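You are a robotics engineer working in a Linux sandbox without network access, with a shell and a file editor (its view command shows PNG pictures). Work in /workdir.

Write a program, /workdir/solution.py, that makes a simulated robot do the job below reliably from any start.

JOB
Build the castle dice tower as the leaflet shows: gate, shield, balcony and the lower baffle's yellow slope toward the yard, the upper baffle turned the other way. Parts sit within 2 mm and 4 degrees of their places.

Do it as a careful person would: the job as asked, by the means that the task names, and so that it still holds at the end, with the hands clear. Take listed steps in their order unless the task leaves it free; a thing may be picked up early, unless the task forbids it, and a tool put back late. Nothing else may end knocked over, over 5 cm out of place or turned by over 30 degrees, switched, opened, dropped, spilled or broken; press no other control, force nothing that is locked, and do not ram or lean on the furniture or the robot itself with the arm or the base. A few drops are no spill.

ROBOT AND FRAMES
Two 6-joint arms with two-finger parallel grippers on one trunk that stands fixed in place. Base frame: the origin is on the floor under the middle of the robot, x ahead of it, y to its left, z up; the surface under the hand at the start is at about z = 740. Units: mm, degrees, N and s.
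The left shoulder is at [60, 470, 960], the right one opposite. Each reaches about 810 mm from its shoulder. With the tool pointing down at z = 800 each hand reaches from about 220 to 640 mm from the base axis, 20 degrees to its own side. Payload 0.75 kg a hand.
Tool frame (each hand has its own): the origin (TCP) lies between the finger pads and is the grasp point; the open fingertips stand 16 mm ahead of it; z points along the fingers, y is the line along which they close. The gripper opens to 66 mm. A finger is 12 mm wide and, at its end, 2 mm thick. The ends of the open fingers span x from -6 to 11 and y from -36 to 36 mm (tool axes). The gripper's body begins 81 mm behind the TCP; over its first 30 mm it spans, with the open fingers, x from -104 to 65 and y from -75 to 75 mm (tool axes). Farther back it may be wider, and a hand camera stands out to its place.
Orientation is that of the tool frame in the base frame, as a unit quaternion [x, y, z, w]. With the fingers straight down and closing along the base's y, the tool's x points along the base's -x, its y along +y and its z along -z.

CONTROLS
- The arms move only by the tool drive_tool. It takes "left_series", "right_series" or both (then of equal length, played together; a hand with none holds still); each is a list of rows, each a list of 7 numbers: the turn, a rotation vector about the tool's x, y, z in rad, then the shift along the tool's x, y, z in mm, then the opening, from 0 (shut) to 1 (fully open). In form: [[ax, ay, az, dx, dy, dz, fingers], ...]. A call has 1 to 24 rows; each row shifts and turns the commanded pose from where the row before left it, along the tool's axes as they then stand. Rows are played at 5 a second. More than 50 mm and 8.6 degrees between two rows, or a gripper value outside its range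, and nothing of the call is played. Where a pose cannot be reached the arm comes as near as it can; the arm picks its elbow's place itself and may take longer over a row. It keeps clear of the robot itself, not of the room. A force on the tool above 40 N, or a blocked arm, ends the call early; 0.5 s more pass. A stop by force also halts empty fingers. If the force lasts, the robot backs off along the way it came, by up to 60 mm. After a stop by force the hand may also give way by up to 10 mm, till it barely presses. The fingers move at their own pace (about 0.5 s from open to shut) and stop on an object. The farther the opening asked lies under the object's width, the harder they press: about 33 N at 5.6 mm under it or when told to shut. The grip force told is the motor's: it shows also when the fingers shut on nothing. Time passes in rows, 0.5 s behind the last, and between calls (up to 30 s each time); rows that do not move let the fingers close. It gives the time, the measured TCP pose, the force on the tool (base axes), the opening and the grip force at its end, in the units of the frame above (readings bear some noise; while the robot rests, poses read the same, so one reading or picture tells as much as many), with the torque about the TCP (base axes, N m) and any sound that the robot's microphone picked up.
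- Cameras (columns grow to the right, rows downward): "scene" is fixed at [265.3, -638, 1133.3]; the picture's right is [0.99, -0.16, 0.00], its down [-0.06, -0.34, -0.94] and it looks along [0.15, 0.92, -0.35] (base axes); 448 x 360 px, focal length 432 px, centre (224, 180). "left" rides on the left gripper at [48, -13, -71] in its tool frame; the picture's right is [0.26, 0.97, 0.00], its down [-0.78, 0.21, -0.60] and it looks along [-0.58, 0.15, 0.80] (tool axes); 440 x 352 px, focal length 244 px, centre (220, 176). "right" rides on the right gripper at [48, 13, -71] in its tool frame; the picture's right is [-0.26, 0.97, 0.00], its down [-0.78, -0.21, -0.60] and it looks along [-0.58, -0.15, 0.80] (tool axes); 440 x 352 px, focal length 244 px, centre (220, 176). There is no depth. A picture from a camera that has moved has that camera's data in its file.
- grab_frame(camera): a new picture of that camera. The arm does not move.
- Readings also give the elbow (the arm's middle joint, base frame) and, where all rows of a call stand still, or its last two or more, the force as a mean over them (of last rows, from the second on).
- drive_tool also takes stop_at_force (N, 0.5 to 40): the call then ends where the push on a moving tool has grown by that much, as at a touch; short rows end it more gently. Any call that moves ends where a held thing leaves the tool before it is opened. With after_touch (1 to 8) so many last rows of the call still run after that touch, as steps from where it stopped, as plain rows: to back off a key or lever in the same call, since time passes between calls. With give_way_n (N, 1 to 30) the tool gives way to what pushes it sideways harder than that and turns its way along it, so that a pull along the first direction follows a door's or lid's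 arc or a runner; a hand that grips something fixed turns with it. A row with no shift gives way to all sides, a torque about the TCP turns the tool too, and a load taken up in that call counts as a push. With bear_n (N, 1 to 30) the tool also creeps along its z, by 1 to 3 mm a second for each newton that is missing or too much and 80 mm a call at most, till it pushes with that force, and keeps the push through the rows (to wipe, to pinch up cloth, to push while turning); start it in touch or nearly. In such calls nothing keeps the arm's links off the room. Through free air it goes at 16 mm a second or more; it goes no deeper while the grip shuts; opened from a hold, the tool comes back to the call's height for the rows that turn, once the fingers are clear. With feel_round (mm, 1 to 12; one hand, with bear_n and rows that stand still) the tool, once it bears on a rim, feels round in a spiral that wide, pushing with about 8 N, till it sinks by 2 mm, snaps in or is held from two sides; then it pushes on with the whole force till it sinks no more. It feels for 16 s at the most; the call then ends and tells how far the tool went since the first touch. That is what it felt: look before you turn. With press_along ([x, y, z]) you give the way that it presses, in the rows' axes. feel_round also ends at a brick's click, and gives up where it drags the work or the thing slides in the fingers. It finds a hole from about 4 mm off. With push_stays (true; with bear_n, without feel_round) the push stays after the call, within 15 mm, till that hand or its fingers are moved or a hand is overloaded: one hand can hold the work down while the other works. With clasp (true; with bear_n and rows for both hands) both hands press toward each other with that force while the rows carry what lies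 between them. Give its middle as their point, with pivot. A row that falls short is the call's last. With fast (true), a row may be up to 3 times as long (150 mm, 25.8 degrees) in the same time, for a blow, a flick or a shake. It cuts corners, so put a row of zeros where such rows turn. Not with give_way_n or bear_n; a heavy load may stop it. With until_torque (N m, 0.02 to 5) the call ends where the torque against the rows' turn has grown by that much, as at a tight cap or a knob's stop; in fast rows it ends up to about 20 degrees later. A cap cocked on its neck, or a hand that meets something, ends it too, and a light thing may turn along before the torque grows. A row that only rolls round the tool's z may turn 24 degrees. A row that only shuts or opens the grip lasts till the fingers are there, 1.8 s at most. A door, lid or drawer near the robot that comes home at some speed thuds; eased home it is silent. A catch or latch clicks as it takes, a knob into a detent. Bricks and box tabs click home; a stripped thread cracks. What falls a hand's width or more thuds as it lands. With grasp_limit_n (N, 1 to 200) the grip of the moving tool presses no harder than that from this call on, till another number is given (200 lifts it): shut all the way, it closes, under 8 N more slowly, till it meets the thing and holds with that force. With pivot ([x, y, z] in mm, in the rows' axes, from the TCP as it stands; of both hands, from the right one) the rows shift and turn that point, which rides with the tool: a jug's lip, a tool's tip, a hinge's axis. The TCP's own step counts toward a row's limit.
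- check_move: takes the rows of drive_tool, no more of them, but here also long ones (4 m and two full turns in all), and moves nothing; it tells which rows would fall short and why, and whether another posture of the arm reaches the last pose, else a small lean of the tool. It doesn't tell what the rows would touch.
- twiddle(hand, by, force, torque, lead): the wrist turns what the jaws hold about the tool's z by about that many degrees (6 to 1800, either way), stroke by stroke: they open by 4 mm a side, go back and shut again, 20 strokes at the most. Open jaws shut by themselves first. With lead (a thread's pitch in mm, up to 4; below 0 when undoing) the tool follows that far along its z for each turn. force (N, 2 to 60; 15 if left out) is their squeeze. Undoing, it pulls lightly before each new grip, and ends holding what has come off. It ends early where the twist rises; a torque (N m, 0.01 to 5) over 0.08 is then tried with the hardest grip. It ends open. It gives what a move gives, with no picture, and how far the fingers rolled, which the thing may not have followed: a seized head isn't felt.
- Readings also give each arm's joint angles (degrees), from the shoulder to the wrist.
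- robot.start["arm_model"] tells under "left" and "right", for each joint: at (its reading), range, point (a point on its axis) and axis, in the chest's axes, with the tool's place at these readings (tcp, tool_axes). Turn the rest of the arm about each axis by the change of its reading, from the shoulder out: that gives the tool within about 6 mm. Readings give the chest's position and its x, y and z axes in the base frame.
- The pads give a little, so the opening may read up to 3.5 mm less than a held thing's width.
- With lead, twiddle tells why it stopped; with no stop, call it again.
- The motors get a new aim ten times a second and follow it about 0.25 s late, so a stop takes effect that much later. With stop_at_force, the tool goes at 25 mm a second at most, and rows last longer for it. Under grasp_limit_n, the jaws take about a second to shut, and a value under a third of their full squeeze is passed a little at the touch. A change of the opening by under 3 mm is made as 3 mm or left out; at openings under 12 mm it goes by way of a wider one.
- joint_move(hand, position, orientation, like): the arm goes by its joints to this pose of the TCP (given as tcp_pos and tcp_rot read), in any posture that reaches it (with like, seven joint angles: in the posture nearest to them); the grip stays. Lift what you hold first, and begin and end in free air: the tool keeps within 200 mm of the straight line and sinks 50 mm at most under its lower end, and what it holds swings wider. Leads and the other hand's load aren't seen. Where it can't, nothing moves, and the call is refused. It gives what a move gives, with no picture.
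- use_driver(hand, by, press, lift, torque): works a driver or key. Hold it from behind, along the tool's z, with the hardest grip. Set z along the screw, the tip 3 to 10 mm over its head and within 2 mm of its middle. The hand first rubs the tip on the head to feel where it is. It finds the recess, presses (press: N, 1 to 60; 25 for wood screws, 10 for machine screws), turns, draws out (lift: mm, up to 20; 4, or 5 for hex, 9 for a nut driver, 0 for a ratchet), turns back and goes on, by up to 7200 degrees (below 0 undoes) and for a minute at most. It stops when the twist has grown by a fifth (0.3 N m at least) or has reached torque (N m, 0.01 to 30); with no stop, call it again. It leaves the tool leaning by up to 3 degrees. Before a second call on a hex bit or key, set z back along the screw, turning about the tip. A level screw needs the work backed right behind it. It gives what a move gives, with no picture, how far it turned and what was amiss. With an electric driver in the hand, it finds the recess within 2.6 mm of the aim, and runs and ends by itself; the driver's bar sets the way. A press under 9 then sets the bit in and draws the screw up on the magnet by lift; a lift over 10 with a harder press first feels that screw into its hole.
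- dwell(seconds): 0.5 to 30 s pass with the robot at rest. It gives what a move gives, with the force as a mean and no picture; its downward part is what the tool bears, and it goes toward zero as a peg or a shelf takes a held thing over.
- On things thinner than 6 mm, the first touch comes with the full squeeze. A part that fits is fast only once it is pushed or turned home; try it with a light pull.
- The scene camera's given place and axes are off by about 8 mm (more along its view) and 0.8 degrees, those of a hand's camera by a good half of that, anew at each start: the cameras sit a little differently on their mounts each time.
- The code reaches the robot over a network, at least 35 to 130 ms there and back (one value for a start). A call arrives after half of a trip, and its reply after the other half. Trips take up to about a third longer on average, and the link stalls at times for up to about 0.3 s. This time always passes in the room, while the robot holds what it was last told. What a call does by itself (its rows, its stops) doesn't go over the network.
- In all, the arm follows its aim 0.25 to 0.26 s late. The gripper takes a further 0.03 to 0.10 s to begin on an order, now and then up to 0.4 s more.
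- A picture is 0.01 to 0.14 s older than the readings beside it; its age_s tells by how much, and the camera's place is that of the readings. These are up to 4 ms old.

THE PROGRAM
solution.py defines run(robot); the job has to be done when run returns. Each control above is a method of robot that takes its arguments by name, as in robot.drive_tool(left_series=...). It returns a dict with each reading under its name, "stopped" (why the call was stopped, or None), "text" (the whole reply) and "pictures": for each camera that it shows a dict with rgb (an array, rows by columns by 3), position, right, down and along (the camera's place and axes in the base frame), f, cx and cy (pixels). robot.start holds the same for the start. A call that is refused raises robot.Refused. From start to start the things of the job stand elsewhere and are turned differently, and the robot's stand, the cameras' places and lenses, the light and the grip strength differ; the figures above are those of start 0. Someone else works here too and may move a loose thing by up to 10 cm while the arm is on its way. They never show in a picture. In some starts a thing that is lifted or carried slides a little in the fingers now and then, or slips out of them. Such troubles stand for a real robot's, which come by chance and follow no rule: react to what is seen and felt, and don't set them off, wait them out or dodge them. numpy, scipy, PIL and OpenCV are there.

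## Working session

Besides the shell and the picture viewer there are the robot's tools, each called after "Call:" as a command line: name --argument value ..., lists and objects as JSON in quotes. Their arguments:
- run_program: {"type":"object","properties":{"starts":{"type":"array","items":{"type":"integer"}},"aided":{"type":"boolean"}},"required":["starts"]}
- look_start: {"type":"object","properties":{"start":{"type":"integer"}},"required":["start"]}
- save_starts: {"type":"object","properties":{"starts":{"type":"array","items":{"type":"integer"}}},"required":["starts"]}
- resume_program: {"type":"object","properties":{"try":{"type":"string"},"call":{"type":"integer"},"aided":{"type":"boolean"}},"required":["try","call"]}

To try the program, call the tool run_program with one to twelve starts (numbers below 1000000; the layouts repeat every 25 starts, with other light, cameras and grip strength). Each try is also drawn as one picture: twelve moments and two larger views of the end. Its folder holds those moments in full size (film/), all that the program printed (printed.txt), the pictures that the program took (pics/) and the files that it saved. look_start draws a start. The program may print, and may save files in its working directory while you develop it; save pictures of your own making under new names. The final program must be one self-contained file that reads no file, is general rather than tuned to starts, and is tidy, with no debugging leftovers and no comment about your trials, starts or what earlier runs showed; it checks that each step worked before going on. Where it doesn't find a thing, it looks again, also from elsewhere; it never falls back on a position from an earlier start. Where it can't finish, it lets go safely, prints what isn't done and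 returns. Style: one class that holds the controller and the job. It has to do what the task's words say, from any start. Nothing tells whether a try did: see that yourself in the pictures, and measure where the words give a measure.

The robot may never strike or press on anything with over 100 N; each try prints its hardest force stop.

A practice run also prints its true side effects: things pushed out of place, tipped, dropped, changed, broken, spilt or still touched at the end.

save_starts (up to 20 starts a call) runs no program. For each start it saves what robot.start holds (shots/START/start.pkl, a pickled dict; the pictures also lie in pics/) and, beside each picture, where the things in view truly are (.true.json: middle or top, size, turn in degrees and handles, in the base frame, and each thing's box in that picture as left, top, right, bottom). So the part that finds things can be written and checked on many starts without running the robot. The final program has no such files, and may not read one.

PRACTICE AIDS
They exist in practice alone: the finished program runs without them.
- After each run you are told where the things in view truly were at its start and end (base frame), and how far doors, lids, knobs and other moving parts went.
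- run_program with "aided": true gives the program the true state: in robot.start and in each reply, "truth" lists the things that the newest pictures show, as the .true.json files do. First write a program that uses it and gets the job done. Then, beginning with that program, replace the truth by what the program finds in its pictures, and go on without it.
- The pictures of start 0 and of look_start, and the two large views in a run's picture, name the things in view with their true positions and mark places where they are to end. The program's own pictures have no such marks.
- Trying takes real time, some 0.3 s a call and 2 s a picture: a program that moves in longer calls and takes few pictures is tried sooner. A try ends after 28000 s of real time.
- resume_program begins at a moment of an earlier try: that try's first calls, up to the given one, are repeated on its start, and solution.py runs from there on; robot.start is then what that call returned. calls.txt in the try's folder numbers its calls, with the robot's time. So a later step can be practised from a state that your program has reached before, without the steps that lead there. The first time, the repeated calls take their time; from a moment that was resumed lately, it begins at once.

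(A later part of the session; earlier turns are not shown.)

```bash
cd /workdir && cat src/e_est.py
```

```text
# ---------------------------------------------------------------- the controller and the job

ARM_DOUBT = np.r_[1, 0.8, 0.8, 2, 2, 2.5, 0, 0.3, 0.4, 0, 0.3, 0, 6, 2, 2, 0.15, 0.15, 0.1, 1, 1, 1, 0.4, 0.4, 0.4]
ON_TABLE = np.array([1, 1, 0.003, 0.002, 0.002, 0.3])
ON_TOWER = np.array([1.5, 1.5, 2, 2.5, 2.5, 2])
ASKEW = np.array([0, 0, 2, 4, 4, 0])
CELL, MAP_LOW, MAP_HIGH = 5, (100, -800), (1200, 800)
SLOTS = 20
SURE = 150  # lead, in pixels, that settles a part's kind and front
# The leaflet's steps after the courtyard, each with its place in the courtyard's frame.
STEPS = [("ramp", shift(0, RIM_Y, 16)), ("gate", shift(0, RIM_Y, 16)), ("baffle", shift(0, RIM_Y, 56)),
         ("shield", shift(0, RIM_Y, 72)), ("baffle", shift(0, RIM_Y, 100) @ turn("z", 180)), ("balcony", shift(0, RIM_Y, 116)),
         ("crown", shift(0, RIM_Y, 144)), ("turret", shift(21, RIM_Y + 27, 166))]
# How a part is led in: the corner that goes first and where it waits over the seat, the tilt towards that corner,
# the sideways offsets with which it first clears its mate and then leans on it, how far it then dips, still tilted,
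# and the offset with which it is levelled.
LEAD_IN = dict.fromkeys(ACROSS, Bag(corner=(25, 31, 0), at=(0, 0, 2), tilt=(5.5, 4.5), clear=2.3, lean=-1.2, dip=0, level=0)) | dict(
    ramp=Bag(corner=(21.5, 27.5, 0), at=(0, 0, 2), tilt=(6, 5), clear=-2.3, lean=1.2, dip=0, level=2.6),
    gate=Bag(corner=(21.7, 0, 0), at=(0, 1.3, 23), tilt=(6, 0), clear=1.7, lean=-1, dip=5.5, level=0))
# A part that stands higher than this over its place isn't in.
PROUD = dict.fromkeys(ACROSS, 3.2) | dict(ramp=4)
# A joint rests about SAG beyond its aim, give or take its FRICTION, and moves in jerks of about JERK.
SAG = np.array([0, 0.9, 0, 0.15, 0.1, -0.1])
FRICTION = np.array([0.15, 1.2, 0.45, 0.2, 0.3, 0.22])
JERK = np.array([0.07, 0.12, 0.1, 0.15, 0.17, 0.2])
SPARE = np.array([4, 3, 15, 4, 8, 9])
BACK_OFF, LIFT = 55, 25
Trouble = RuntimeError  # raised when a step didn't work, so that the scene is looked at again


class Castle:
    def __init__(self, robot):
        self.robot = robot
        self.arms = {side: Bag(side=side, slot=slice(24 * k, 24 * k + 24), mount=nominal_mount(side),
                               friction=FRICTION, opening=66, held=None, table=None, parked=False, engaged=False)
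                     for k, side in enumerate(SHOULDERS)}
        self.pictures, self.hints, self.fallen = [], [], set()
        self.backdrop = self.headroom = self.site = None
        self.start_afresh()
        self.read(robot.start)

    # ------------------------------------------------------------ estimating

    def start_afresh(self):
        self.bodies, self.cov = [], np.diag(np.r_[ARM_DOUBT, ARM_DOUBT, np.zeros(6 * SLOTS)] ** 2)
        for arm in self.arms.values():
            arm.errors = np.zeros(24)

    def camera(self, pic, errors=None):
        return true_tool(pic.arm.side, pic.q, pic.arm.errors if errors is None else errors) @ pic.arm.mount

    def add_body(self, kind, T, doubt):
        first = min(set(range(48, len(self.cov), 6)) - {body.slot.start for body in self.bodies})
        body = Bag(kind=kind, members=[(MODELS[kind], np.eye(4))], slot=slice(first, first + 6), step=-1, since=0,
                   lead=np.inf, support=1, peeks=0, misses=0, lost=False)
        self.bodies.append(body)
        self.reset(body, T, doubt)
        return body

    def forget(self, body):
        self.bodies = [other for other in self.bodies if other is not body]

    def reset(self, body, T, doubt):
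        """Gives a body a new pose; pictures taken so far say nothing more about it."""
        body.T, body.since = T, self.clock
        self.cov[body.slot], self.cov[:, body.slot] = 0, 0
        self.loosen(body, doubt)

    def loosen(self, body, doubt):
        """Admits that a body may have moved by so much along and about the base's axes."""
        axes = np.kron(np.eye(2), body.T[:3, :3])
        self.cov[body.slot, body.slot] += axes.T @ np.diag(np.square(doubt)) @ axes

    def scenery(self, pic, but=None):
        """The other bodies as the picture's camera should see them."""
        view = inverse(self.camera(pic))
        pic.up = view[:3, 2]
        return [(m, view @ body.T @ place) for body in self.bodies if body is not but for m, place in body.members]

    def hidden_from(self, pic, body):
        """Pixels where something else stands before a body."""
        distance = norm(apply(inverse(self.camera(pic)) @ body.T, body.members[-1][0].centre))
        return pic.hand_mask | covered(pic, [(m, T) for m, T in self.scenery(pic, body) if norm(apply(T, m.centre)) < distance], 3)

    def measure(self, pic, body, hidden=None, mercy=0.6):
        """Fits a body to a picture. The verdict is "found", "absent" or "unseen"."""
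        arm, members, T = pic.arm, body.members, inverse(self.camera(pic)) @ body.T
        least_paint, least_edges = (0.55, 0.25) if len(members) == 1 else (0.3, 0.22)  # the tower's inside is dark
        centre = apply(members[-1][1], members[-1][0].centre)
        distance = norm(apply(T, centre))
        m = Bag(verdict="unseen", H=np.zeros((6, len(self.cov))))
        if distance > 520 or apply(T, centre)[2] < 0.5 * distance - 40:
            return m
        m.H[:, arm.slot] = untwist(inverse(self.camera(pic, arm.errors + 0.01 * np.eye(24)) @ T) @ body.T).T / 0.01
        m.H[:, body.slot] = np.eye(6)
        shake = untwist(inverse(T) @ twist(np.diag([0.25, 0.25, 0.25, 0.06, 0.06, 0.06])) @ T)
        blur = untwist(pose(centre) @ twist(np.diag([0.15, 0.15, 0.3, 0.3, 0.3, 0.15])) @ pose(-centre)) * distance / 130
        m.noise = shake.T @ shake + blur.T @ blur
        if body.kind == "ramp":  # being pale, it looks a little too big and so too near
            eye = np.r_[inverse(T)[:3, 3] - centre, 0, 0, 0]
            m.noise += np.outer(eye, eye) * 0.02 ** 2
        m.doubt = m.H @ self.cov @ m.H.T

        hidden = self.hidden_from(pic, body) if hidden is None else hidden
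        reach = min(45, 3 * np.sqrt(np.linalg.eigvalsh(m.doubt[:3, :3])[-1]) * pic.f / distance)
        reach *= reach > 6
        match = paint_match(pic, [(model, T @ place) for model, place in members], hidden, reach, mercy)
        if match.visible < np.clip((0.5 if reach else 0.15) * match.area, 100, 2500):
            return m
        if match.score < 0.6 * least_paint * match.visible:
            m.verdict = "absent"
            return m
        others = pic.hand + self.scenery(pic, body)
        starts = [slid(pic, T, centre, match.shift)] + [T] * int(norm(match.shift) > 4)
        fits = [fit(pic, members, start, others, 2 * (m.doubt + m.noise)) for start in starts]
        m.fit = max(filter(None, fits), key=lambda found: found.quality, default=None)
        if not m.fit:
            return m
        m.match = paint_match(pic, [(model, m.fit.T @ place) for model, place in members], hidden, 0, mercy)
        m.offset = untwist(inverse(T) @ m.fit.T)
        damping = np.linalg.inv(np.eye(6) + m.fit.info @ m.noise)
        m.info, m.pull = damping @ m.fit.info, damping @ (m.fit.pull + m.fit.info @ m.offset)
        strain = np.linalg.solve(np.eye(6) + m.info @ m.doubt, m.pull)
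        likely = m.fit.quality > max(least_edges + reach / 350, np.sqrt(strain @ m.doubt @ strain) / 5 - 0.5)
        m.verdict = "found" if likely and m.match.score > least_paint * m.match.visible else "absent"
        return m

    def absorb(self, m):
        """Kalman update of arms and bodies from one fit."""
        gain = self.cov @ m.H.T @ np.linalg.inv(np.eye(6) + m.info @ m.H @ self.cov @ m.H.T)
        change = gain @ m.pull
        self.cov -= gain @ m.info @ m.H @ self.cov
        self.cov = (self.cov + self.cov.T) / 2
        for arm in self.arms.values():
            arm.errors = arm.errors + change[arm.slot]
        for body in self.bodies:
            body.T = body.T @ twist(change[body.slot])

    def observe(self, pic, body):
        m = self.measure(pic, body)
        if m.verdict == "found":
            self.absorb(m)
        return m.verdict

    def observe_all(self, pic, but=None):
        view = inverse(self.camera(pic))
        bodies = sorted(self.bodies, key=lambda body: norm((view @ body.T)[:2, 3]))
        return [(body, self.observe(pic, body)) for body in bodies if body is not but]

    # ------------------------------------------------------------ finding the parts

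    def ground(self, pic, pixels, height=0):
        """Where the pixels' rays come down to this height over the table."""
        camera = self.camera(pic)
        ray = rays(pic, pixels) @ camera[:3, :3].T
        return camera[:3, 3] + ray * (TABLE_Z + height - camera[2, 3]) / np.minimum(ray[..., 2:], -1e-3)

    def blobs(self, pic):
        """Patches on the table that nothing known explains, and the mask of what is explained."""
        hidden = pic.hand_mask | covered(pic, self.scenery(pic), 9)
        places = self.ground(pic, grid((0, 0), pic.size, 1))
        if self.backdrop is not None:
            hidden |= on_map(self.backdrop, places) > 0
        solid = cv2.morphologyEx(((pic.odds[GREEN] < 0.5) & ~hidden).astype(np.uint8), cv2.MORPH_CLOSE, np.ones((3, 3), np.uint8))
        count, labels, stats, middles = cv2.connectedComponentsWithStats(solid)
        found = []
        for k in range(1, count):
            mask, centre = labels == k, self.ground(pic, middles[k], 15)
            distance = norm(centre - self.camera(pic)[:3, 3])
            area = stats[k, cv2.CC_STAT_AREA] * (distance / pic.f) ** 2
            if np.ptp(places[mask], axis=0).max() > 300 or not (200 < centre[0] < 860 and abs(centre[1]) < 680):
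                hidden |= mask
            elif area > 180 and distance < 480:
                found.append(Bag(mask=mask, centre=centre, distance=distance, area=area))
        return sorted(found, key=lambda blob: blob.distance), hidden

    def guesses(self, pic, blob, hidden, kind, rests):
        """Scores and poses for a kind of part on a blob, in each heading and each of these ways of lying."""
        model, view = MODELS[kind], inverse(self.camera(pic))
        paints = pic.odds[:, blob.mask].mean(1)
        if paints[np.unique(model.paint)].sum() < 0.55 or not 0.15 < blob.area / (4 * model.half[:2].prod()) < 3.5:
            return
        for rest in rests:
            for yaw in range(0, 1 if kind == "turret" and rest[2, 2] == 1 else 360, 12):
                T = shift(*blob.centre[:2], TABLE_Z) @ turn("z", yaw) @ rest
                match = paint_match(pic, [(model, view @ T)], hidden, 0.5 * model.half.max() * pic.f / blob.distance)
                if match.visible > 0.6 * match.area:
                    centre = apply(T, model.centre)
                    moved = self.ground(pic, project(pic, apply(view, centre)) + match.shift, centre[2] - TABLE_Z)
                    yield match.score - 0.3 * (match.area - match.visible), kind, pose(moved - centre) @ T

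    def shortlist(self, pic, blob, hidden, rests, count):
        """Kind and pose of the best guesses for a blob that differ from one another."""
        guesses, chosen = [guess for kind in rests for guess in self.guesses(pic, blob, hidden, kind, rests[kind])], []
        for score, kind, T in sorted(guesses, key=lambda guess: -guess[0]):
            if score < 0.3 * blob.mask.sum() or len(chosen) == count:
                break
            if not any(kind == other and norm(untwist(inverse(place) @ T)[3:]) < 30 for other, place in chosen):
                chosen.append((kind, T))
        return chosen

    def askew(self, kind, T):
        """The doubt in height and tilt of a part that is found at T."""
        return ASKEW * (kind in self.fallen) * (1 if lies_flat(kind, T) else 2)

    def identify(self, pic, blob, hidden, kinds):
        """Fits the best guesses for a blob and adds the part that explains it."""
        def try_out(kind, T):
            body = self.add_body(kind, T, ON_TABLE * [3, 3, 1, 1, 1, 18] + self.askew(kind, T))
            m = self.measure(pic, body, hidden, mercy=0.4 * (kind in self.fallen))
            self.forget(body)
            return m

        rests = {kind: RESTS[kind][:None if kind in self.fallen else 1] for kind in kinds}
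        guesses = self.shortlist(pic, blob, hidden, rests, 10 if self.fallen else 5)
        guesses += self.shortlist(pic, blob, hidden, {kind: perches(kind) for kind in kinds if kind in self.fallen}, 16)
        fits, pixels = [], blob.mask.sum()
        for kind, T in guesses:
            m = try_out(kind, T)
            if (m.verdict == "found" and m.fit.quality > 0.33 and m.match.score > 0.6 * max(pixels, m.match.visible)
                    and share_in_view(pic, apply(m.fit.T, SKINS[kind]), hidden) > 0.65):
                T = T @ twist(m.offset)
                flat = kind not in self.fallen or lies_flat(kind, T)
                fits.append((m.match.score / pixels + m.fit.quality + 0.05 * flat, kind, on_table(kind, T) if flat else T))
        for _, kind, T in sorted(fits, key=lambda option: -option[0]):
            m = try_out(kind, T)
            if m.verdict == "found":
                body = self.add_body(kind, T, ON_TABLE * 50 + self.askew(kind, T))
                self.absorb(m)
                body.since, body.lead = pic.clock, 0
                return

    def discover(self, pic, kinds):
        blobs, hidden = self.blobs(pic)
        for blob in blobs:
            if covered(pic, self.scenery(pic), 5)[blob.mask].mean() < 0.3:
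                self.identify(pic, blob, hidden, kinds)

    def review(self, body, kinds):
        """Weighs kind and front of a body over its best pictures; gives the lead over the runner-up and the support."""
        shots = []
        for pic in [pic for pic in self.pictures if pic.clock >= body.since]:
            view, hidden = inverse(self.camera(pic)), self.hidden_from(pic, body)
            shots.append((paint_match(pic, [(MODELS[body.kind], view @ body.T)], hidden).visible, pic, view, hidden))
        shots = [shot for shot in sorted(shots, key=lambda shot: -shot[0])[:6] if shot[0] > 0]
        ranking = []
        for kind in kinds:
            if abs(MODELS[kind].half[0] - MODELS[body.kind].half[0]) < 4:
                changes = turn("z", np.arange(0, 1 if kind == "turret" else 360, 90))
                if kind in self.fallen and kind in PINCH:
                    changes = np.vstack([changes, changes @ shift(z=2 * MODELS[kind].half[2]) @ DOWN])
                ranking += [(sum(paint_match(pic, [(MODELS[kind], view @ body.T @ change)], hidden, 1).score
                                 for _, pic, view, hidden in shots), kind, change) for change in changes]
        if not ranking:
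            body.support = 0
            return
        ranking.sort(key=lambda option: -option[0])
        score, body.kind, change = ranking[0]
        body.members, body.T = [(MODELS[body.kind], np.eye(4))], body.T @ change
        if not np.allclose(change, np.eye(4)):
            self.loosen(body, ON_TABLE * 3 + self.askew(body.kind, body.T))
        body.lead = score - (ranking[1][0] if len(ranking) > 1 else min(score, 0)) + body.peeks * SURE / 3
        body.support = score / max(1, sum(shot[0] for shot in shots))

    def map_table(self):
        """Where the table is bare in the pictures, and where the leaflet and other big things stand."""
        cells = grid(MAP_LOW, MAP_HIGH, CELL)
        points = np.concatenate([cells, np.full(cells.shape[:2] + (1,), TABLE_Z)], -1)
        green, seen = np.zeros(cells.shape[:2]), np.zeros(cells.shape[:2])
        for pic in self.pictures:
            local = apply(inverse(self.camera(pic)), points)
            at = np.where(local[..., 2:] > 20, project(pic, local), -9).astype(np.float32)
            clear = cv2.remap((~pic.hand_mask).astype(np.uint8), at[..., 0], at[..., 1], cv2.INTER_NEAREST)
            green += clear * (cv2.remap(pic.odds[GREEN], at[..., 0], at[..., 1], cv2.INTER_LINEAR) > 0.7)
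            seen += clear
        bare = (green > 0.25 * seen).astype(np.uint8)
        bare = cv2.morphologyEx(bare, cv2.MORPH_OPEN, np.ones((3, 3), np.uint8))
        count, labels, stats, _ = cv2.connectedComponentsWithStats(bare)
        table = labels == 1 + stats[1:, cv2.CC_STAT_AREA].argmax()
        for body in self.bodies:
            model = MODELS[body.kind]
            table |= (np.abs(apply(inverse(body.T), points) - model.centre)[..., :2] < model.half[:2] + 12).all(-1)
        backdrop = cv2.morphologyEx((~table).astype(np.uint8), cv2.MORPH_OPEN, np.ones((27, 27), np.uint8))
        self.backdrop = cv2.dilate(backdrop, np.ones((7, 7), np.uint8)) & ~table
        self.room = CELL * cv2.distanceTransform(1 - self.backdrop, cv2.DIST_L2, 5)
        tall = self.backdrop & (seen > 0) & (cells[..., 0] > 560)
        self.headroom = CELL * cv2.distanceTransform(1 - tall, cv2.DIST_L2, 5)

    def loose(self, kind=None):
        return [body for body in self.bodies if kind in (None, body.kind) and len(body.members) == 1]

    def doubtful(self):
        return [body for body in self.bodies if body.lead < SURE]

    def missing(self, lead=0):
        """Kinds of which not all parts are known with this lead."""
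        have = [model for body in self.bodies if body.lead >= lead for model, _ in body.members]
        have += [MODELS[arm.held.kind] for arm in self.arms.values() if arm.held]
        return [kind for kind, count in STOCK.items() if sum(model is MODELS[kind] for model in have) < count]

    def sort_out(self):
        """Reviews the doubtful parts, knowing which kinds the sure ones leave over, and drops what is no part."""
        for _ in range(2):
            for body in self.doubtful():
                self.review(body, self.missing(SURE))
        for kind, count in STOCK.items():
            for k, body in enumerate(sorted(self.loose(kind), key=lambda body: (body.lead < SURE, -body.support))):
                if body.support < 0.42 or k >= count and body.lead >= SURE:
                    self.forget(body)

    def cross_check(self, bodies, least):
        """Keeps those of the bodies that all pictures so far bear out this well."""
        for body in bodies:
            body.since = 0
            self.review(body, STOCK)
            if body.support < least:
                self.forget(body)

    def take_stock(self, new):
        """Finds the parts in the pictures so far; the first pass over them also calibrates the arms."""
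        self.start_afresh()
        self.pictures = new + self.pictures
        for pic in self.pictures:
            self.observe_all(pic)
            self.discover(pic, STOCK)
        self.cross_check(self.bodies, 0.6)
        self.sort_out()
        self.map_table()
        for least, pic in itertools.product((0.6, 0.45), self.pictures):
            if len(self.bodies) < sum(STOCK.values()):
                self.discover(pic, self.missing(SURE))
                self.cross_check([body for body in self.bodies if body.since], least)
        self.sort_out()
        self.map_table()
```

```bash
cd /workdir && cat src/f_move.py
```

```text
    # ------------------------------------------------------------ moving

    def note(self, text):
        print(f"{self.clock:6.1f} s  {text}")

    def read(self, reply):
        self.clock = reply["clock"]
        for side, arm in self.arms.items():
            arm.reading = pose(reply[side + "_tcp_pos"], Rotation.from_quat(reply[side + "_tcp_rot"]).as_matrix())
            arm.q, arm.gap = joints_for(side, arm.reading), reply[side + "_finger_gap"]
            arm.angles = reply[side + "_joint angles"]

    def tool(self, arm, q=None):
        return true_tool(arm.side, arm.q if q is None else q, arm.errors)

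    def take_aim(self, arm):
        """Makes the arm's commanded pose known: the rows of drive_tool count from it."""
        arm.aim, arm.sag = arm.reading, SAG
        self.read(self.robot.joint_move(hand=arm.side, position=arm.aim[:3, 3].tolist(), like=list(arm.angles),
                                        orientation=Rotation.from_matrix(arm.aim[:3, :3]).as_quat().tolist()))

    def play(self, arm, aims):
        rows, last = [], arm.aim
        for aim in aims:
            step = untwist(inverse(last) @ aim)
            count = int(max(norm(step[:3]) / 48, norm(step[3:]) / 8.4)) + 1
            for between in [last @ twist(step * k / count) for k in range(1, count)] + [aim]:
                d, last = untwist(inverse(last) @ between), between
                rows.append([*np.radians(d[3:]).tolist(), *d[:3].tolist(), arm.opening / 66])
        arm.parked, arm.aim = False, None
        for first in range(0, len(rows), 24):
            before, reply = arm.reading, self.robot.drive_tool(**{arm.side + "_series": rows[first:first + 24]})
            self.read(reply)
            if arm.held and self.slipped(arm):
                self.hints += list(np.linspace(before, arm.reading, 3)[:2, :3, 3])
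                raise Trouble(f"the {arm.held.kind} slipped out of the {arm.side} hand")
            if reply["stopped"]:
                raise Trouble(f"the {arm.side} arm was stopped: {reply['stopped']}")
        arm.aim = last

    def slipped(self, arm):
        return arm.gap < arm.held.gap - max(2, 0.3 * arm.held.gap)

    def set_fingers(self, arm, opening):
        if opening != arm.opening:
            arm.opening = opening
            self.play(arm, [arm.aim] * 3)

    def follow(self, arm, path, free=True):
        """Takes the joints through these readings, one a row, aiming ahead by their friction, which free moves teach."""
        path = np.where(np.abs(path - arm.q).max(0) > 0.5 * JERK, path, arm.q)
        way, aims = np.zeros(6), []
        for before, q in zip([arm.q, *path], path):
            way = np.where(np.abs(q - before) > 0.002, np.sign(q - before), way)
            aims.append(q + way * arm.friction)
        # The last aim takes the pull off the joints, so that they don't creep on.
        self.play(arm, links(arm.side, np.array(aims + aims[-1:] * 2 + [path[-1]]) - arm.sag)[2])
        overshoot = free * way * np.clip(arm.q - path[-1], -0.6, 0.6)
        arm.sag = arm.sag + 0.25 * way * overshoot
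        arm.friction = np.clip(arm.friction - 0.2 * overshoot, 0.4 * FRICTION, 3 * FRICTION)

    def line(self, arm, T, step):
        """Readings along the straight line from the tool's pose to T."""
        start = self.tool(arm)
        d = untwist(inverse(start) @ T)
        shares = np.linspace(0, 1, int(max(norm(d[:3]) / step, norm(d[3:]) / 4)) + 2)[1:, None]
        return readings_for(arm.side, start @ twist(d * shares), arm.errors)

    def glide(self, arm, T, step=9, free=True):
        """Moves the tool along a short straight line."""
        path = self.line(arm, T, step)
        if not within_limits(path).all():
            raise Trouble(f"the {arm.side} arm can't follow a straight line here")
        self.follow(arm, path, free)

    def retreat(self, arm, T):
        """Moves the tool away from the parts, as straight and as far towards T as the joints allow."""
        path = np.vstack([arm.q, self.line(arm, T, 9)])
        self.follow(arm, np.minimum(path[np.isfinite(path).all(1)], JOINT_MAX - 1))

    def settle(self, arm, T, point, slack, tries, free=True):
        """Nudges single joints until the frame `point` of the tool is within the slack of its place at T."""
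        for attempt in range(tries + 1):
            now = self.tool(arm) @ point
            motion = untwist(inverse(now) @ self.tool(arm, arm.q + 0.01 * np.eye(6)) @ point).T / 0.01 / np.c_[slack]
            error = untwist(inverse(now) @ T @ point) / slack
            if norm(error) < 1 + 0.06 * attempt or attempt == tries:
                return norm(error)
            options = []
            for used in map(np.array, itertools.product((False, True), repeat=6)):
                d = used * np.linalg.solve((motion * used).T @ (motion * used) + np.eye(6), (motion * used).T @ error)
                if used.any() and (np.abs(d) > 0.5 * JERK)[used].all():
                    options.append((norm(error - motion @ d) ** 2 + 0.5 * ((motion * JERK * used) ** 2).sum(), d))
            if not options:
                return norm(error)
            self.follow(arm, arm.q + min(options, key=lambda option: option[0])[1][None], free)

    # ------------------------------------------------------------ keeping clear

    def obstacles(self, *but):
        return [(m, body.T @ place) for body in self.bodies if not any(body is other for other in but) for m, place in body.members]

    def clearance(self, arm, q, gap, obstacles, held=None):
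        """Least room round arm, hand and held part at each of the postures q."""
        balls = hand_points(gap)
        if held:
            balls = np.vstack([balls, np.c_[apply(held.T, SKINS[held.kind]), np.full(len(SKINS[held.kind]), 3)]])
        elbow, wrist, _ = links(arm.side, q)
        forearm = np.linspace(wrist[:, :3, 3], elbow[:, :3, 3], 9, axis=1)
        points = np.concatenate([apply(self.tool(arm, q), balls[:, :3]), forearm], 1)
        radii = np.r_[balls[:, 3], np.full(9, 52)] + np.zeros(points.shape[:2])
        height = points[..., 2] - TABLE_Z
        room = np.minimum(height, norm(np.maximum(points[..., ::2] - STAND_EDGE, 0))) - radii
        if self.headroom is not None:
            leaning = points - np.clip(height - radii, 0, 270)[..., None] * [0.3, 0, 0]
            room = np.minimum(room, np.maximum(on_map(self.headroom, leaning), height - 275) - radii - 4)
        for model, T in obstacles:
            near = norm(points - apply(T, model.centre)) < norm(model.half) + radii + 20
            room[near] = np.minimum(room[near], distance_to(model, apply(inverse(T), points[near])) - radii[near])
        return room.min(1)

    def can_take(self, arm, poses, gap, obstacles, held=None):
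        q = readings_for(arm.side, poses, arm.errors)
        return bool(within_limits(q, SPARE / 2).all()) and self.clearance(arm, q, gap, obstacles, held).min() > 0

    def steps_between(self, arm, a, b):
        tools = links(arm.side, np.linspace(a, b, 5))[2]
        steps = untwist(inverse(tools[:-1]) @ tools[1:])
        return max(norm(steps[:, :3]).sum() / 32, norm(steps[:, 3:]).sum() / 6.5)

    def route(self, arm, goal, widening):
        """Postures to pass on a short way to the posture goal, on which the room grows so fast from each end."""
        obstacles = self.obstacles()
        ends = np.array([arm.q, goal])
        tools = links(arm.side, ends)[2]
        inward = np.stack([-np.cos(np.radians(ends[:, 0])), -np.sin(np.radians(ends[:, 0])), [0, 0]], -1)
        nodes = [joints_for(arm.side, pose(inward * pull + [0, 0, rise]) @ tools)
                 for rise in (25, 50, 100, 160, 230) for pull in (0, 70, 170)]
        nodes += [joints_for(arm.side, self.over_table(arm, reach, ends[:, 0], z)) * [1, 1, 1, 1, 1, 0] + ends * [0, 0, 0, 0, 0, 1]
                  for reach, z in ((330, 900), (330, 1040), (480, 1030))]
        nodes = np.vstack(nodes)
        nodes = nodes[within_limits(nodes, SPARE / 2)]
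        nodes = np.vstack([ends, nodes[self.clearance(arm, nodes, arm.gap, obstacles, arm.held) > 8]])
        room = np.minimum(self.clearance(arm, nodes, arm.gap, obstacles, arm.held) - 2, 10)
        places = links(arm.side, nodes)[2][:, :3, 3]
        lengths = norm(places[:, None] - places) + 1.5 * np.abs(nodes[:, None] - nodes).max(-1) + 50
        queue, done = [(0, 0, [0])], set()
        while queue:
            _, length, path = heapq.heappop(queue)
            here = path[-1]
            if here in done:
                continue
            if here:
                a, b = nodes[path[-2]], nodes[here]
                count = int(3 * self.steps_between(arm, a, b)) + 2
                growth = widening * np.arange(count)
                need = np.minimum(np.minimum(room[path[-2]] + growth, room[here] + growth[::-1]), 10)
                if (self.clearance(arm, np.linspace(a, b, count), arm.gap, obstacles, arm.held) < need).any():
                    continue
            if here == 1:
                return list(nodes[path[1:]])
            done.add(here)
            for k in set(range(len(nodes))) - done:
                heapq.heappush(queue, (length + lengths[here, k] + lengths[k, 1] * (k != 1), length + lengths[here, k], path + [k]))
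        return []

    def over_table(self, arm, reach, swing, z):
        """Tool pose pointing down, so far from the shoulder and in this direction."""
        return shift(*SHOULDERS[arm.side][:2], z) @ turn("z", swing) @ shift(x=reach) @ DOWN

    def travel(self, arm, T):
        for other in self.arms.values():
            if other is not arm:
                self.park(other)
        self.go(arm, T)

    def go(self, arm, T):
        goal = readings_for(arm.side, T, arm.errors)
        if not within_limits(goal):
            raise Trouble(f"out of the {arm.side} arm's reach")
        way = self.route(arm, goal, 1.5) or self.route(arm, goal, 0)
        if not way:
            raise Trouble(f"no clear way for the {arm.side} arm")
        for q in way:
            self.follow(arm, np.linspace(arm.q, q, int(self.steps_between(arm, arm.q, q)) + 2)[1:])

    def park(self, arm):
        if not arm.parked:
            self.go(arm, self.over_table(arm, 300, -4 * np.sign(SHOULDERS[arm.side][1]), 960))
            arm.parked = True

    # ------------------------------------------------------------ looking

    def snap(self, arm):
        shot = self.robot.grab_frame(camera=arm.side)["pictures"][arm.side]
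        return Bag(arm=arm, q=arm.q, gap=arm.gap, shot=shot, clock=self.clock)

    def develop(self, pic):
        vars(pic).update(vars(make_picture(pic.shot, pic.arm.table)))
        pic.up = inverse(self.camera(pic))[:3, 2]
        pic.hand = finger_scene(pic.arm.mount, pic.gap)
        if pic.arm.held:
            self.follow_held(pic)
            pic.hand.append((MODELS[pic.arm.held.kind], inverse(pic.arm.mount) @ pic.arm.held.T))
        pic.hand_mask = covered(pic, pic.hand)
        pic.arm.picture = pic
        return pic

    def look(self, arm):
        return self.develop(self.snap(arm))

    def follow_held(self, pic):
        """Finds how the held part sits in the fingers; it may have slid along them."""
        arm, held = pic.arm, pic.arm.held
        model, others, fingers = MODELS[held.kind], pic.hand + self.scenery(pic), covered(pic, pic.hand, 3)

        def refit(T, doubt, odds):
            spread = untwist(inverse(T) @ PADS @ twist(np.diag(doubt)) @ inverse(PADS) @ T)
            found = fit(pic, [(model, np.eye(4))], inverse(arm.mount) @ T, others, spread.T @ spread)
            if not found:
                return Bag(T=T, quality=0, merit=0)
            match = paint_match(pic, [(model, found.T)], fingers, mercy=0.5)
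            merit = odds * found.quality ** 2 * np.sqrt(found.length) * match.score ** 3 / max(match.visible, 1) ** 2
            return Bag(T=arm.mount @ found.T, quality=found.quality, merit=merit)

        def best_of(fits):
            return max(fits, key=lambda found: found.merit)

        unmoved, near = refit(held.T, (0.7, 0.5, 0.7, 0.6, 1, 0.6), 1), (3, 0.8, 3, 1, 4, 1)
        best = best_of([unmoved, refit(held.T, near, 0.88), refit(held.T, (7, 1, 7, 2, 10, 2), 0.8),
                        refit(held.T, (2, 1.5, 2, 4, 3, 6), 0.75)]
                       + [refit(shift(z=slide) @ held.T, (1.5, 0.6, 3, 0.8, 2 + slide / 2, 0.8), 0.85) for slide in (5, 10, 15, 20)])
        if best.quality < 0.33:
            best = best_of([best] + [refit(PADS @ turn("y", angle) @ inverse(PADS) @ held.T, (4, 1, 4, 2, 7, 2), 0.7)
                                     for angle in range(-75, 76, 15) if angle])
        if best is not unmoved:
            best = best_of([best, refit(best.T, near, 0.8)])
        held.quality = best.quality
        if best.quality > 0.25:
            held.T = best.T

    def viewpoints(self, wanted, count):
        """Tool poses from which the cameras best see the wanted cells of the table (which they discount)."""
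        cells = grid(MAP_LOW, MAP_HIGH, CELL)[::4, ::4]
        points = np.concatenate([cells, np.full(cells.shape[:2] + (1,), TABLE_Z + 15)], -1)
        options, obstacles = [], self.obstacles()
        for arm in self.arms.values():
            shot = self.robot.start["pictures"][arm.side]
            lens = make_picture(shot, 0)
            blind = np.pad(covered(lens, finger_scene(arm.mount, 66)), 1, constant_values=True)
            free = cv2.distanceTransform((~blind).astype(np.uint8), cv2.DIST_L2, 3)
            for reach, swing, z in itertools.product((250, 310, 370, 430, 490), range(0, 73, 8), (940, 1000)):
                T = self.over_table(arm, reach, -swing * np.sign(SHOULDERS[arm.side][1]), z)
                if T[0, 3] > 205 and self.can_take(arm, np.array([T, shift(z=-20) @ T]), 66, obstacles):
                    local = apply(inverse(T @ arm.mount), points)
                    at = np.where(local[..., 2:] > 20, project(lens, local), -9).astype(np.float32)
                    border = cv2.remap(free, at[..., 0], at[..., 1], cv2.INTER_NEAREST) * norm(local) / lens.f
                    options.append((arm, T, np.clip((border - 25) / 25, 0, 1) * np.clip((480 - norm(local)) / 200, 0, 1)))
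        chosen = []
        for _ in range(count):
            arm, T, sees = options.pop(int(np.argmax([(sees * wanted).sum() for _, _, sees in options])))
            wanted *= 1 - 0.85 * sees
            chosen.append((arm, T))
        return sorted(chosen, key=lambda view: (view[0].side, -abs(view[1][1, 3])))

    def survey(self):
        """Looks over the table until all parts are found; the first pictures also calibrate the cameras."""
        x, y = np.moveaxis(grid(MAP_LOW, MAP_HIGH, CELL)[::4, ::4], -1, 0)
        wanted = ((x > 220) & (x < 780) & (np.abs(y) < 580)) * np.where(np.abs(y) < 420, 1, 0.5)
        for count in (14, 6, 6, 6):
            raw = []
            for arm, T in self.viewpoints(wanted, count):
                self.travel(arm, T)
                raw.append(self.snap(arm))
            for arm in self.arms.values():
                if arm.table is None:
                    shots = [pic.shot for pic in raw if pic.arm is arm] + [self.robot.start["pictures"][arm.side]]
                    arm.table = table_colour(shots)
                    brightest = dict(shots[0], rgb=np.max([shot["rgb"] for shot in shots], 0))
                    arm.mount = find_mount(make_picture(brightest, arm.table), arm.side, arm.gap)
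            self.take_stock([self.develop(pic) for pic in raw])
            while self.doubtful():
                self.peek(self.doubtful()[0])
            if not self.missing():
                return
            self.note(f"still looking for: {', '.join(self.missing())}")

    def vantage(self, face, slant):
        """Arm and tool pose to look at a frame from its -y side, as slanting as reach allows up to this sine."""
        yaw, lean = np.mgrid[0:360:15, -60:61:12].reshape(2, -1)
        tools, options = face @ turn("z", yaw) @ DOWN @ turn("y", lean) @ shift(z=-110), []
        for arm in self.arms.values():
            eye, q = (inverse(face) @ tools @ arm.mount)[:, :3, 3], readings_for(arm.side, tools, arm.errors)
            costs = np.maximum(eye[:, 1] / norm(eye), -slant) + np.abs(lean) / 600 + np.abs(q[:, 3]) / 400 + 0.1 * arm.parked
            options += [(costs[k], arm, tools[k]) for k in np.flatnonzero(within_limits(q, SPARE))]
        for _, arm, T in sorted(options, key=lambda option: option[0]):
            if self.can_take(arm, np.array([T, shift(z=-20) @ T]), 66, self.obstacles()):
                return arm, T
        raise Trouble("no place to look from")

    def peek(self, body):
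        """Looks at the front of a part whose kind or heading is in doubt, and the next time at its back."""
        self.note(f"taking another look at the {body.kind}")
        spot = body.T @ inverse(nearest_rest(body.kind, body.T))
        face = spot @ turn("z", 180 * body.peeks) @ shift(0, -MODELS[body.kind].half[1], 15)
        body.peeks += 1
        if not self.attempt(lambda: self.inspect(*self.vantage(face, 0.55))):
            self.sort_out()

    def inspect(self, arm, T):
        """Looks at the parts with the open hand from this pose."""
        self.set_fingers(arm, 66)
        self.travel(arm, T)
        self.update(self.look(arm))
```

```bash
cd /workdir && sed -n 1,330p src/g_job.py
```

```text
    def give_up(self, body):
        """Notes that a body isn't where it was."""
        self.hints.append(body.T[:3, 3])
        body.lost = True
        if len(body.members) == 1:
            self.forget(body)

    def update(self, pic, but=None):
        """Follows the parts in a picture; those that have gone are searched for in it."""
        for body, verdict in self.observe_all(pic, but):
            if verdict == "absent" and len(body.members) == 1:
                self.give_up(body)
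        if self.missing() or self.doubtful():
            self.pictures.append(pic)
            self.discover(pic, self.missing())
            self.sort_out()

    def sight(self, arm, body):
        """Looks at a body that is being worked on."""
        pic = self.look(arm)
        if self.observe(pic, body) != "found":
            self.give_up(body)
        self.update(pic, body)
        if body.lost:
            raise Trouble(f"the {body.kind} isn't where it was")

    def find_tower(self, pic):
        """Tries the half-built tower at places round the one where it stood."""
        tower, last, view = self.tower, self.tower.T, inverse(self.camera(pic))
        middle, guesses = apply(last, [0, RIM_Y, 0]), []
        for x, y, yaw in itertools.product(range(-90, 91, 30), range(-90, 91, 30), range(-30, 31, 15)):
            T = shift(x, y) @ last @ turn("z", yaw)
            match = paint_match(pic, [(m, view @ T @ place) for m, place in tower.members], pic.hand_mask, 20, 0.6)
            at = project(pic, apply(view, middle + [x, y, 0]))
            guesses.append((match.score / match.area, pose(np.subtract(*self.ground(pic, np.array([at + match.shift, at])))) @ T))
        for _, T in sorted(guesses, key=lambda guess: -guess[0])[:6]:
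            self.reset(tower, T, ON_TABLE * [5, 5, 100, 100, 100, 20])
            m = self.measure(pic, tower)
            if m.verdict == "found" and m.fit.quality > 0.35:
                self.absorb(m)
                tower.lost = False
                return
        tower.T = last

    def search_top(self, pic):
        """Tries whether the missing part of the next step has landed on the tower."""
        kind, place = STEPS[len(self.tower.members) - 1]
        if kind in self.missing():
            body = self.add_body(kind, self.tower.T @ place @ shift(z=3), 2.5 * ON_TOWER)
            m = self.measure(pic, body, mercy=0.3)
            if m.verdict == "found" and m.fit.quality > 0.38 and m.match.score > 0.7 * m.match.visible:
                bare = [(model, inverse(self.camera(pic)) @ self.tower.T @ T) for model, T in self.tower.members]
                without, with_it = (paint_match(pic, bare + more, pic.hand_mask).score for more in ([], [(MODELS[kind], m.fit.T)]))
                if with_it > without:
                    return self.absorb(m)
            self.forget(body)

    def all_there(self):
        return not self.missing() and not any(body.lost for body in self.bodies)

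    def look_again(self):
        """Searches for missing parts, first round the places where they were last."""
        cells = grid(MAP_LOW, MAP_HIGH, CELL)[::4, ::4]
        near = sum(np.exp(-(norm(cells - hint[:2]) / 110) ** 2) for hint in self.hints)
        wanted = (near + 0.02) * (self.backdrop[::4, ::4] == 0)
        for count in (2, 2, 4, 8):
            if count > 2:
                self.fallen |= set(self.missing()) - {"yard"}
            for arm, T in self.viewpoints(wanted, count):
                self.inspect(arm, T)
                if "yard" not in self.missing():
                    (self.find_tower if self.tower.lost else self.search_top)(arm.picture)
                if self.doubtful() or self.all_there():
                    return
        self.hints = []
        raise Trouble(f"can't find the {' and the '.join(self.missing() or ['tower'])}")

    # ------------------------------------------------------------ planning

    @property
    def tower(self):
        for body in self.bodies:
            if body.kind == "yard":
                return body
        raise Trouble("the yard isn't where it was")

    def in_reach(self, arm, tools):
        """Whether the arm reaches these tool poses, and also backed off and lifted from them."""
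        poses = np.array([tools, tools @ shift(z=-BACK_OFF), shift(z=LIFT) @ tools])
        return within_limits(readings_for(arm.side, poses, arm.errors), SPARE).all(0)

    def has_room(self, arm, kind, T, tool, grip, obstacles):
        """Whether the open hand gets to this tool pose at a part at T, and the part can be lifted."""
        empty, laden = tool @ shift(z=np.array([0, -12, -25, -BACK_OFF])), shift(z=np.array([6, LIFT])) @ tool
        if not (self.can_take(arm, empty, grip.opening, obstacles + [(MODELS[kind], T)])
                and self.can_take(arm, laden, grip.width, obstacles)):
            return False
        apart = [(m, place) for m, place in obstacles if distance_to(m, apply(inverse(place) @ T, SKINS[kind])).min() > 3]
        return self.can_take(arm, laden, grip.width, apart, Bag(kind=kind, T=grip.held))

    def ways_to_take(self, kind, T, grips, obstacles):
        """Arms and grips for a part at the pose T, the easiest first."""
        tools, options = T @ np.array([grip.approach for grip in grips]), []
        for arm in self.arms.values():
            q = readings_for(arm.side, tools, arm.errors)
            strain = np.abs(q[:, 5]) / 400 + np.abs(q[:, 3]) / 60 + 15 / q[:, 2]
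            possible = self.in_reach(arm, tools) & (tools[:, 2, 2] < -0.55)
            options += [(grips[k].cost + strain[k], arm, k) for k in np.flatnonzero(possible)]
        for _, arm, k in sorted(options, key=lambda option: option[0]):
            if can_open(kind, grips[k]) and self.has_room(arm, kind, T, tools[k], grips[k], obstacles):
                yield arm, grips[k]

    def queue(self):
        """The loose parts in the order of the steps still to do, up to the first that is missing."""
        parts = []
        for step in range(len(self.tower.members) - 1, len(STEPS)):
            free = [body for body in self.loose(STEPS[step][0]) if not any(body is other for other in parts)]
            if not free:
                break
            parts.append(min(free, key=lambda body: norm(body.T[:3, 3] - self.site[:3, 3])))
            parts[-1].step = step
        return parts

    def place_for(self, arm, grip, step):
        """The step's place in the courtyard's frame (the turret's heading is free), if the arm reaches it."""
        kind, place = STEPS[step]
        places = place @ turn("z", np.arange(0, 360 if kind == "turret" else 1, 15))
        tools = self.site @ places @ inverse(grip.held)
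        q = readings_for(arm.side, tools, arm.errors)
        for k in np.argsort(0.03 * np.abs(q[:, 5]) - q[:, 2]):
            if self.in_reach(arm, tools[k]) and self.can_take(arm, tools[k:k + 1], grip.opening, []):
                return places[k]
        return None

    def planned_tower(self, steps):
        return [(MODELS["yard"], self.site)] + [(MODELS[kind], self.site @ place) for kind, place in STEPS[:steps]]

    def direct_way(self, body, T):
        """Arm, grip and place to bring a part from the pose T to the tower when its turn comes."""
        obstacles = self.planned_tower(body.step) + self.obstacles(*[other for other in self.bodies if other.step <= body.step])
        for arm, grip in self.ways_to_take(body.kind, T, FITTING_GRIPS[body.kind], obstacles):
            place = self.place_for(arm, grip, body.step)
            if place is not None:
                return arm, grip, place
        return None

    def suits(self, sites):
        """Whether both arms can build a whole tower on courtyards at these poses."""
        good = (sites @ [0, RIM_Y, 0, 1])[..., 0] > 275
        for arm, (kind, place) in itertools.product(self.arms.values(), (STEPS[0], STEPS[-2])):
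            good &= np.any([self.in_reach(arm, sites @ place @ inverse(grip.held)) for grip in FITTING_GRIPS[kind][:2]], 0)
        return good

    def near_yard(self, poses, kind, T):
        """Whether a part at T is too near to courtyards at these poses."""
        local = apply(inverse(poses) @ T, SKINS[kind])
        return norm(np.maximum(np.abs(local[..., :2]) - MODELS["yard"].half[:2], 0)).min(-1) < 15

    def in_the_way(self, slide, kind, T):
        """Whether the sliding courtyard, or the hand that holds it, would meet a part at T."""
        return self.near_yard(slide.poses, kind, T).any() or not self.can_take(slide.arm, slide.tools, 24, [(MODELS[kind], T)])

    def plan_slide(self):
        """A way to slide the heavy courtyard to where both arms reach the tower, with few parts in the way."""
        tower, parts = self.tower, [body for body in self.bodies if body.kind != "yard"]
        x, y, yaw = np.mgrid[290:351:10, -20:21:10, 0:360:10].reshape(3, -1)
        sites, swing = shift(x, y, TABLE_Z) @ turn("z", yaw) @ shift(y=-RIM_Y), wrap(yaw - heading(tower.T))
        paths = pose(np.linspace(tower.T[:3, 3], sites[:, :3, 3], 12)) @ turn("z", heading(tower.T) + np.linspace(0, swing, 12))
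        margins, from_leaflet = (on_map(values, apply(paths, SKINS["yard"])).min(-1) for values in (self.room, self.headroom))
        costs = np.hypot(x - 60, np.abs(y) + 470) / 25 + np.maximum(25 - margins[-1], 0) / 10 + np.abs(swing) / 200
        for body in parts:
            crowded = np.hypot(x - body.T[0, 3], y - body.T[1, 3]) < 135
            costs += np.maximum(self.near_yard(paths, body.kind, body.T).any(0), 0.7 * crowded)
        for arm in self.arms.values():
            costs += sum(1.0 - self.in_reach(arm, sites @ STEPS[-2][1] @ inverse(grip.held)) for grip in FITTING_GRIPS["crown"][:2])
        good = self.suits(sites) & (margins[6:] > 0).all(0) & (from_leaflet >= np.minimum(from_leaflet[0] - 5, 25)).all(0)
        best, options = [k for k in np.argsort(costs) if good[k]][:40], []
        for arm, grip in itertools.islice(self.ways_to_take("yard", tower.T, MOVING_GRIPS["yard"], self.obstacles(tower)), 12):
            for k in best:
                tools = self.as_far_as_possible(arm, paths[:, k] @ inverse(grip.held))
                if len(tools) > 3:
                    cost = costs[k] + 0.4 * grip.cost + (len(tools) < 12) * (3 - len(tools) / 6)
                    options.append(Bag(arm=arm, grip=grip, poses=paths[:, k], tools=tools, cost=cost))
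        return min(sorted(options, key=lambda slide: slide.cost)[:12], default=None,
                   key=lambda slide: slide.cost + sum(self.in_the_way(slide, body.kind, body.T) for body in parts) / 2)

    def as_far_as_possible(self, arm, tools):
        """The first of these tool poses, as long as the hand can follow them and leave them."""
        q = readings_for(arm.side, tools, arm.errors)
        fine = self.in_reach(arm, tools) & (np.abs(np.diff(q, axis=0, prepend=q[:1])) < 40).all(1)
        for back in (0, BACK_OFF):
            fine[fine] = self.clearance(arm, readings_for(arm.side, tools[fine] @ shift(z=-back), arm.errors), 24, []) > 0
        return tools[:np.argmin([*fine, False])]

    def plan_move(self, kind, ways, targets, costs, obstacles, accept=lambda T: True):
        """Arm, grip and target for moving a part to one of the target poses."""
        options = []
        for rank, (arm, grip) in enumerate(itertools.islice(ways, 10)):
            tools = targets @ inverse(grip.held)
            q = readings_for(arm.side, tools, arm.errors)
            total = np.where(self.in_reach(arm, tools), costs + 0.4 * grip.cost + 0.03 * rank + np.abs(q[:, 3]) / 80, np.inf)
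            order = np.argsort(total)[:np.isfinite(total).sum()]
            options += [(total[k], arm, grip, targets[k]) for k in [*order[:40], *order[40 + rank::19]]]
        for _, arm, grip, T in sorted(options, key=lambda option: option[0]):
            if self.has_room(arm, kind, T, T @ inverse(grip.held), grip, obstacles) and accept(T):
                return arm, grip, T
        return None

    def free_spots(self, kind, obstacles):
        """Poses on the table well away from its edges and from the obstacles, with a cost for each."""
        spots = grid((270, -560), (570, 561), 20).reshape(-1, 2)
        points = np.c_[spots, np.full(len(spots), TABLE_Z + 8)]
        room = np.min([norm(np.maximum(np.abs(apply(inverse(T), points) - m.centre)[:, :2] - m.half[:2], 0)) for m, T in obstacles], 0)
        room -= norm(MODELS[kind].half[:2])
        reach = np.min([norm(spots - shoulder[:2]) for shoulder in SHOULDERS.values()], 0)
        edge = on_map(self.room, spots)
        costs = (3 * np.exp(-room / 20) + 3 * np.exp((55 - edge) / 20) + ((reach - 400) / 110) ** 2
                 + 3 * np.exp((140 - norm(spots - apply(self.site, [0, RIM_Y, 0])[:2])) / 30))
        order = np.array([k for k in np.argsort(costs) if room[k] > 12 and edge[k] > 50], int)
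        best = np.r_[order[spots[order, 1] > 0][:120], order[spots[order, 1] <= 0][:120]]
        poses = shift(*spots[best].T[..., None], TABLE_Z) @ turn("z", np.arange(0, 360, 15))
        return poses.reshape(-1, 4, 4), np.repeat(costs[best], 24)

    def plan_aside(self, body, slide):
        """A move of a part, out of the courtyard's way, to a spot from which it can go straight to the tower."""
        obstacles = self.obstacles(body) + self.planned_tower(0)
        spots, costs = self.free_spots(body.kind, obstacles + ([(MODELS["yard"], T) for T in slide.poses] if slide else []))
        if body.T[2, 2] < 0.8:
            return self.plan_righting(body, spots, costs)
        ways = self.ways_to_take(body.kind, body.T, MOVING_GRIPS[body.kind], self.obstacles(body))
        return self.plan_move(body.kind, ways, spots, costs + norm(spots[:, :2, 3] - body.T[:2, 3]) / 400, obstacles,
                              lambda T: self.direct_way(body, T) and not (slide and self.in_the_way(slide, body.kind, T)))

    def plan_righting(self, body, spots, costs):
        """A move that stands a fallen part up, or else lays it so that the next move gets it further."""
        kind, obstacles, onward = body.kind, self.obstacles(body), []
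        for rest in RESTS[kind][:2] + [nearest_rest(kind, body.T)]:
            grips = [grip for grip in TUMBLING_GRIPS[kind] if (rest @ inverse(grip.held))[2, 2] < -0.65]
            move = self.plan_move(kind, self.ways_to_take(kind, body.T, grips, obstacles), spots @ rest, costs, obstacles,
                                  lambda T: not onward or any(self.ways_to_take(kind, T, onward, obstacles)))
            if move:
                return move
            onward += grips
        return None

    def blockers(self, body):
        """The parts that hinder taking a body, for the grip that has fewest."""
        others = [other for other in self.loose() if other is not body and other is not self.tower]
        ways = self.ways_to_take(body.kind, body.T, MOVING_GRIPS[body.kind], self.obstacles(body, *others))
        groups = [[other for other in others if not self.has_room(arm, body.kind, body.T, body.T @ grip.approach, grip,
                                                                  [(MODELS[other.kind], other.T)])]
                  for arm, grip in itertools.islice(ways, 12)]
        return min(filter(None, groups), key=len, default=[])

    def next_action(self):
        """What to do next: make room, move the courtyard or put the next part on."""
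        tower = self.tower
        self.site, slide = tower.T, None
        if len(tower.members) == 1 and not self.suits(tower.T):
            slide = self.plan_slide()
            self.site = slide.poses[-1] if slide else shift(310, -RIM_Y, TABLE_Z)
        parts = self.queue()
        if self.site is tower.T:
            awkward = [body for body in parts if not self.direct_way(body, body.T)]
        elif slide:
            awkward = [body for body in parts if self.in_the_way(slide, body.kind, body.T)]
            if not awkward:
                return lambda: self.slide_yard(slide)
        else:
            awkward = self.blockers(tower)
        for _ in range(3):
            for body in sorted(awkward, key=lambda body: body.T[0, 3]):
                move = self.plan_aside(body, slide)
                if move:
                    return lambda: self.move(body, *move)
            way = self.site is tower.T and self.direct_way(parts[0], parts[0].T)
            if way:
                return lambda: self.build_on(parts[0], *way)
            awkward = [other for body in awkward for other in self.blockers(body)]
        for body in self.loose("ramp"):
            way = next(self.ways_to_take("ramp", body.T, NUDGES, self.obstacles(body)), None)
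            if way and not any(self.ways_to_take("ramp", body.T, MOVING_GRIPS["ramp"], [])):
                return lambda: self.nudge(body, *way)
        body = parts[0] if self.site is tower.T else tower
        self.give_up(body)  # it may have been misjudged
        raise Trouble(f"found no way to get at the {body.kind}")

    # ------------------------------------------------------------ handling the parts

    def reach_for(self, arm, body, grip):
        self.set_fingers(arm, grip.opening)
        self.travel(arm, body.T @ grip.approach @ shift(z=-BACK_OFF))
        self.loosen(body, ON_TABLE * [3, 3, 1, 1, 1, 15])
        self.sight(arm, body)
        slack, arm.engaged = np.array([1.5, 1.2, 2.5, 1.5, 1.5, 1.5]), True
        self.glide(arm, body.T @ grip.approach @ shift(z=-40))
        self.settle(arm, body.T @ grip.approach @ shift(z=-40), np.eye(4), 1.3 * slack, 3)
        self.glide(arm, body.T @ grip.approach)
        self.settle(arm, body.T @ grip.approach, np.eye(4), slack, 3)
        self.sight(arm, body)

    def nudge(self, body, arm, grip):
        self.note(f"pushing the {body.kind} round with the {arm.side} hand")
        self.reach_for(arm, body, grip)
        self.set_fingers(arm, 66)
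        self.give_up(body)
        self.withdraw(arm)
        self.update(self.look(arm))

    def grasp(self, arm, body, grip):
        self.reach_for(arm, body, grip)
        off = untwist(inverse(self.tool(arm)) @ body.T @ grip.approach) * [1, 0, 1, 0, 1, 0]
        self.set_fingers(arm, 0)
        if abs(arm.gap + 1 - grip.width) > 3:
            self.set_fingers(arm, grip.opening)
            self.loosen(body, ON_TABLE * 8)
            body.misses += 1
            if body.misses > 1:
                self.give_up(body)
            raise Trouble(f"no proper grip on the {body.kind}")
        self.forget(body)
        arm.held = Bag(kind=body.kind, T=twist(off) @ grip.held, gap=arm.gap, grip=grip, origin=body.T)

    def take(self, arm, body, grip):
        grip.cost += 1  # stays if this fails, so that other grips get their turn
        self.grasp(arm, body, grip)
        self.withdraw(arm)
        self.look(arm)
        if arm.held.quality < 0.2:
```

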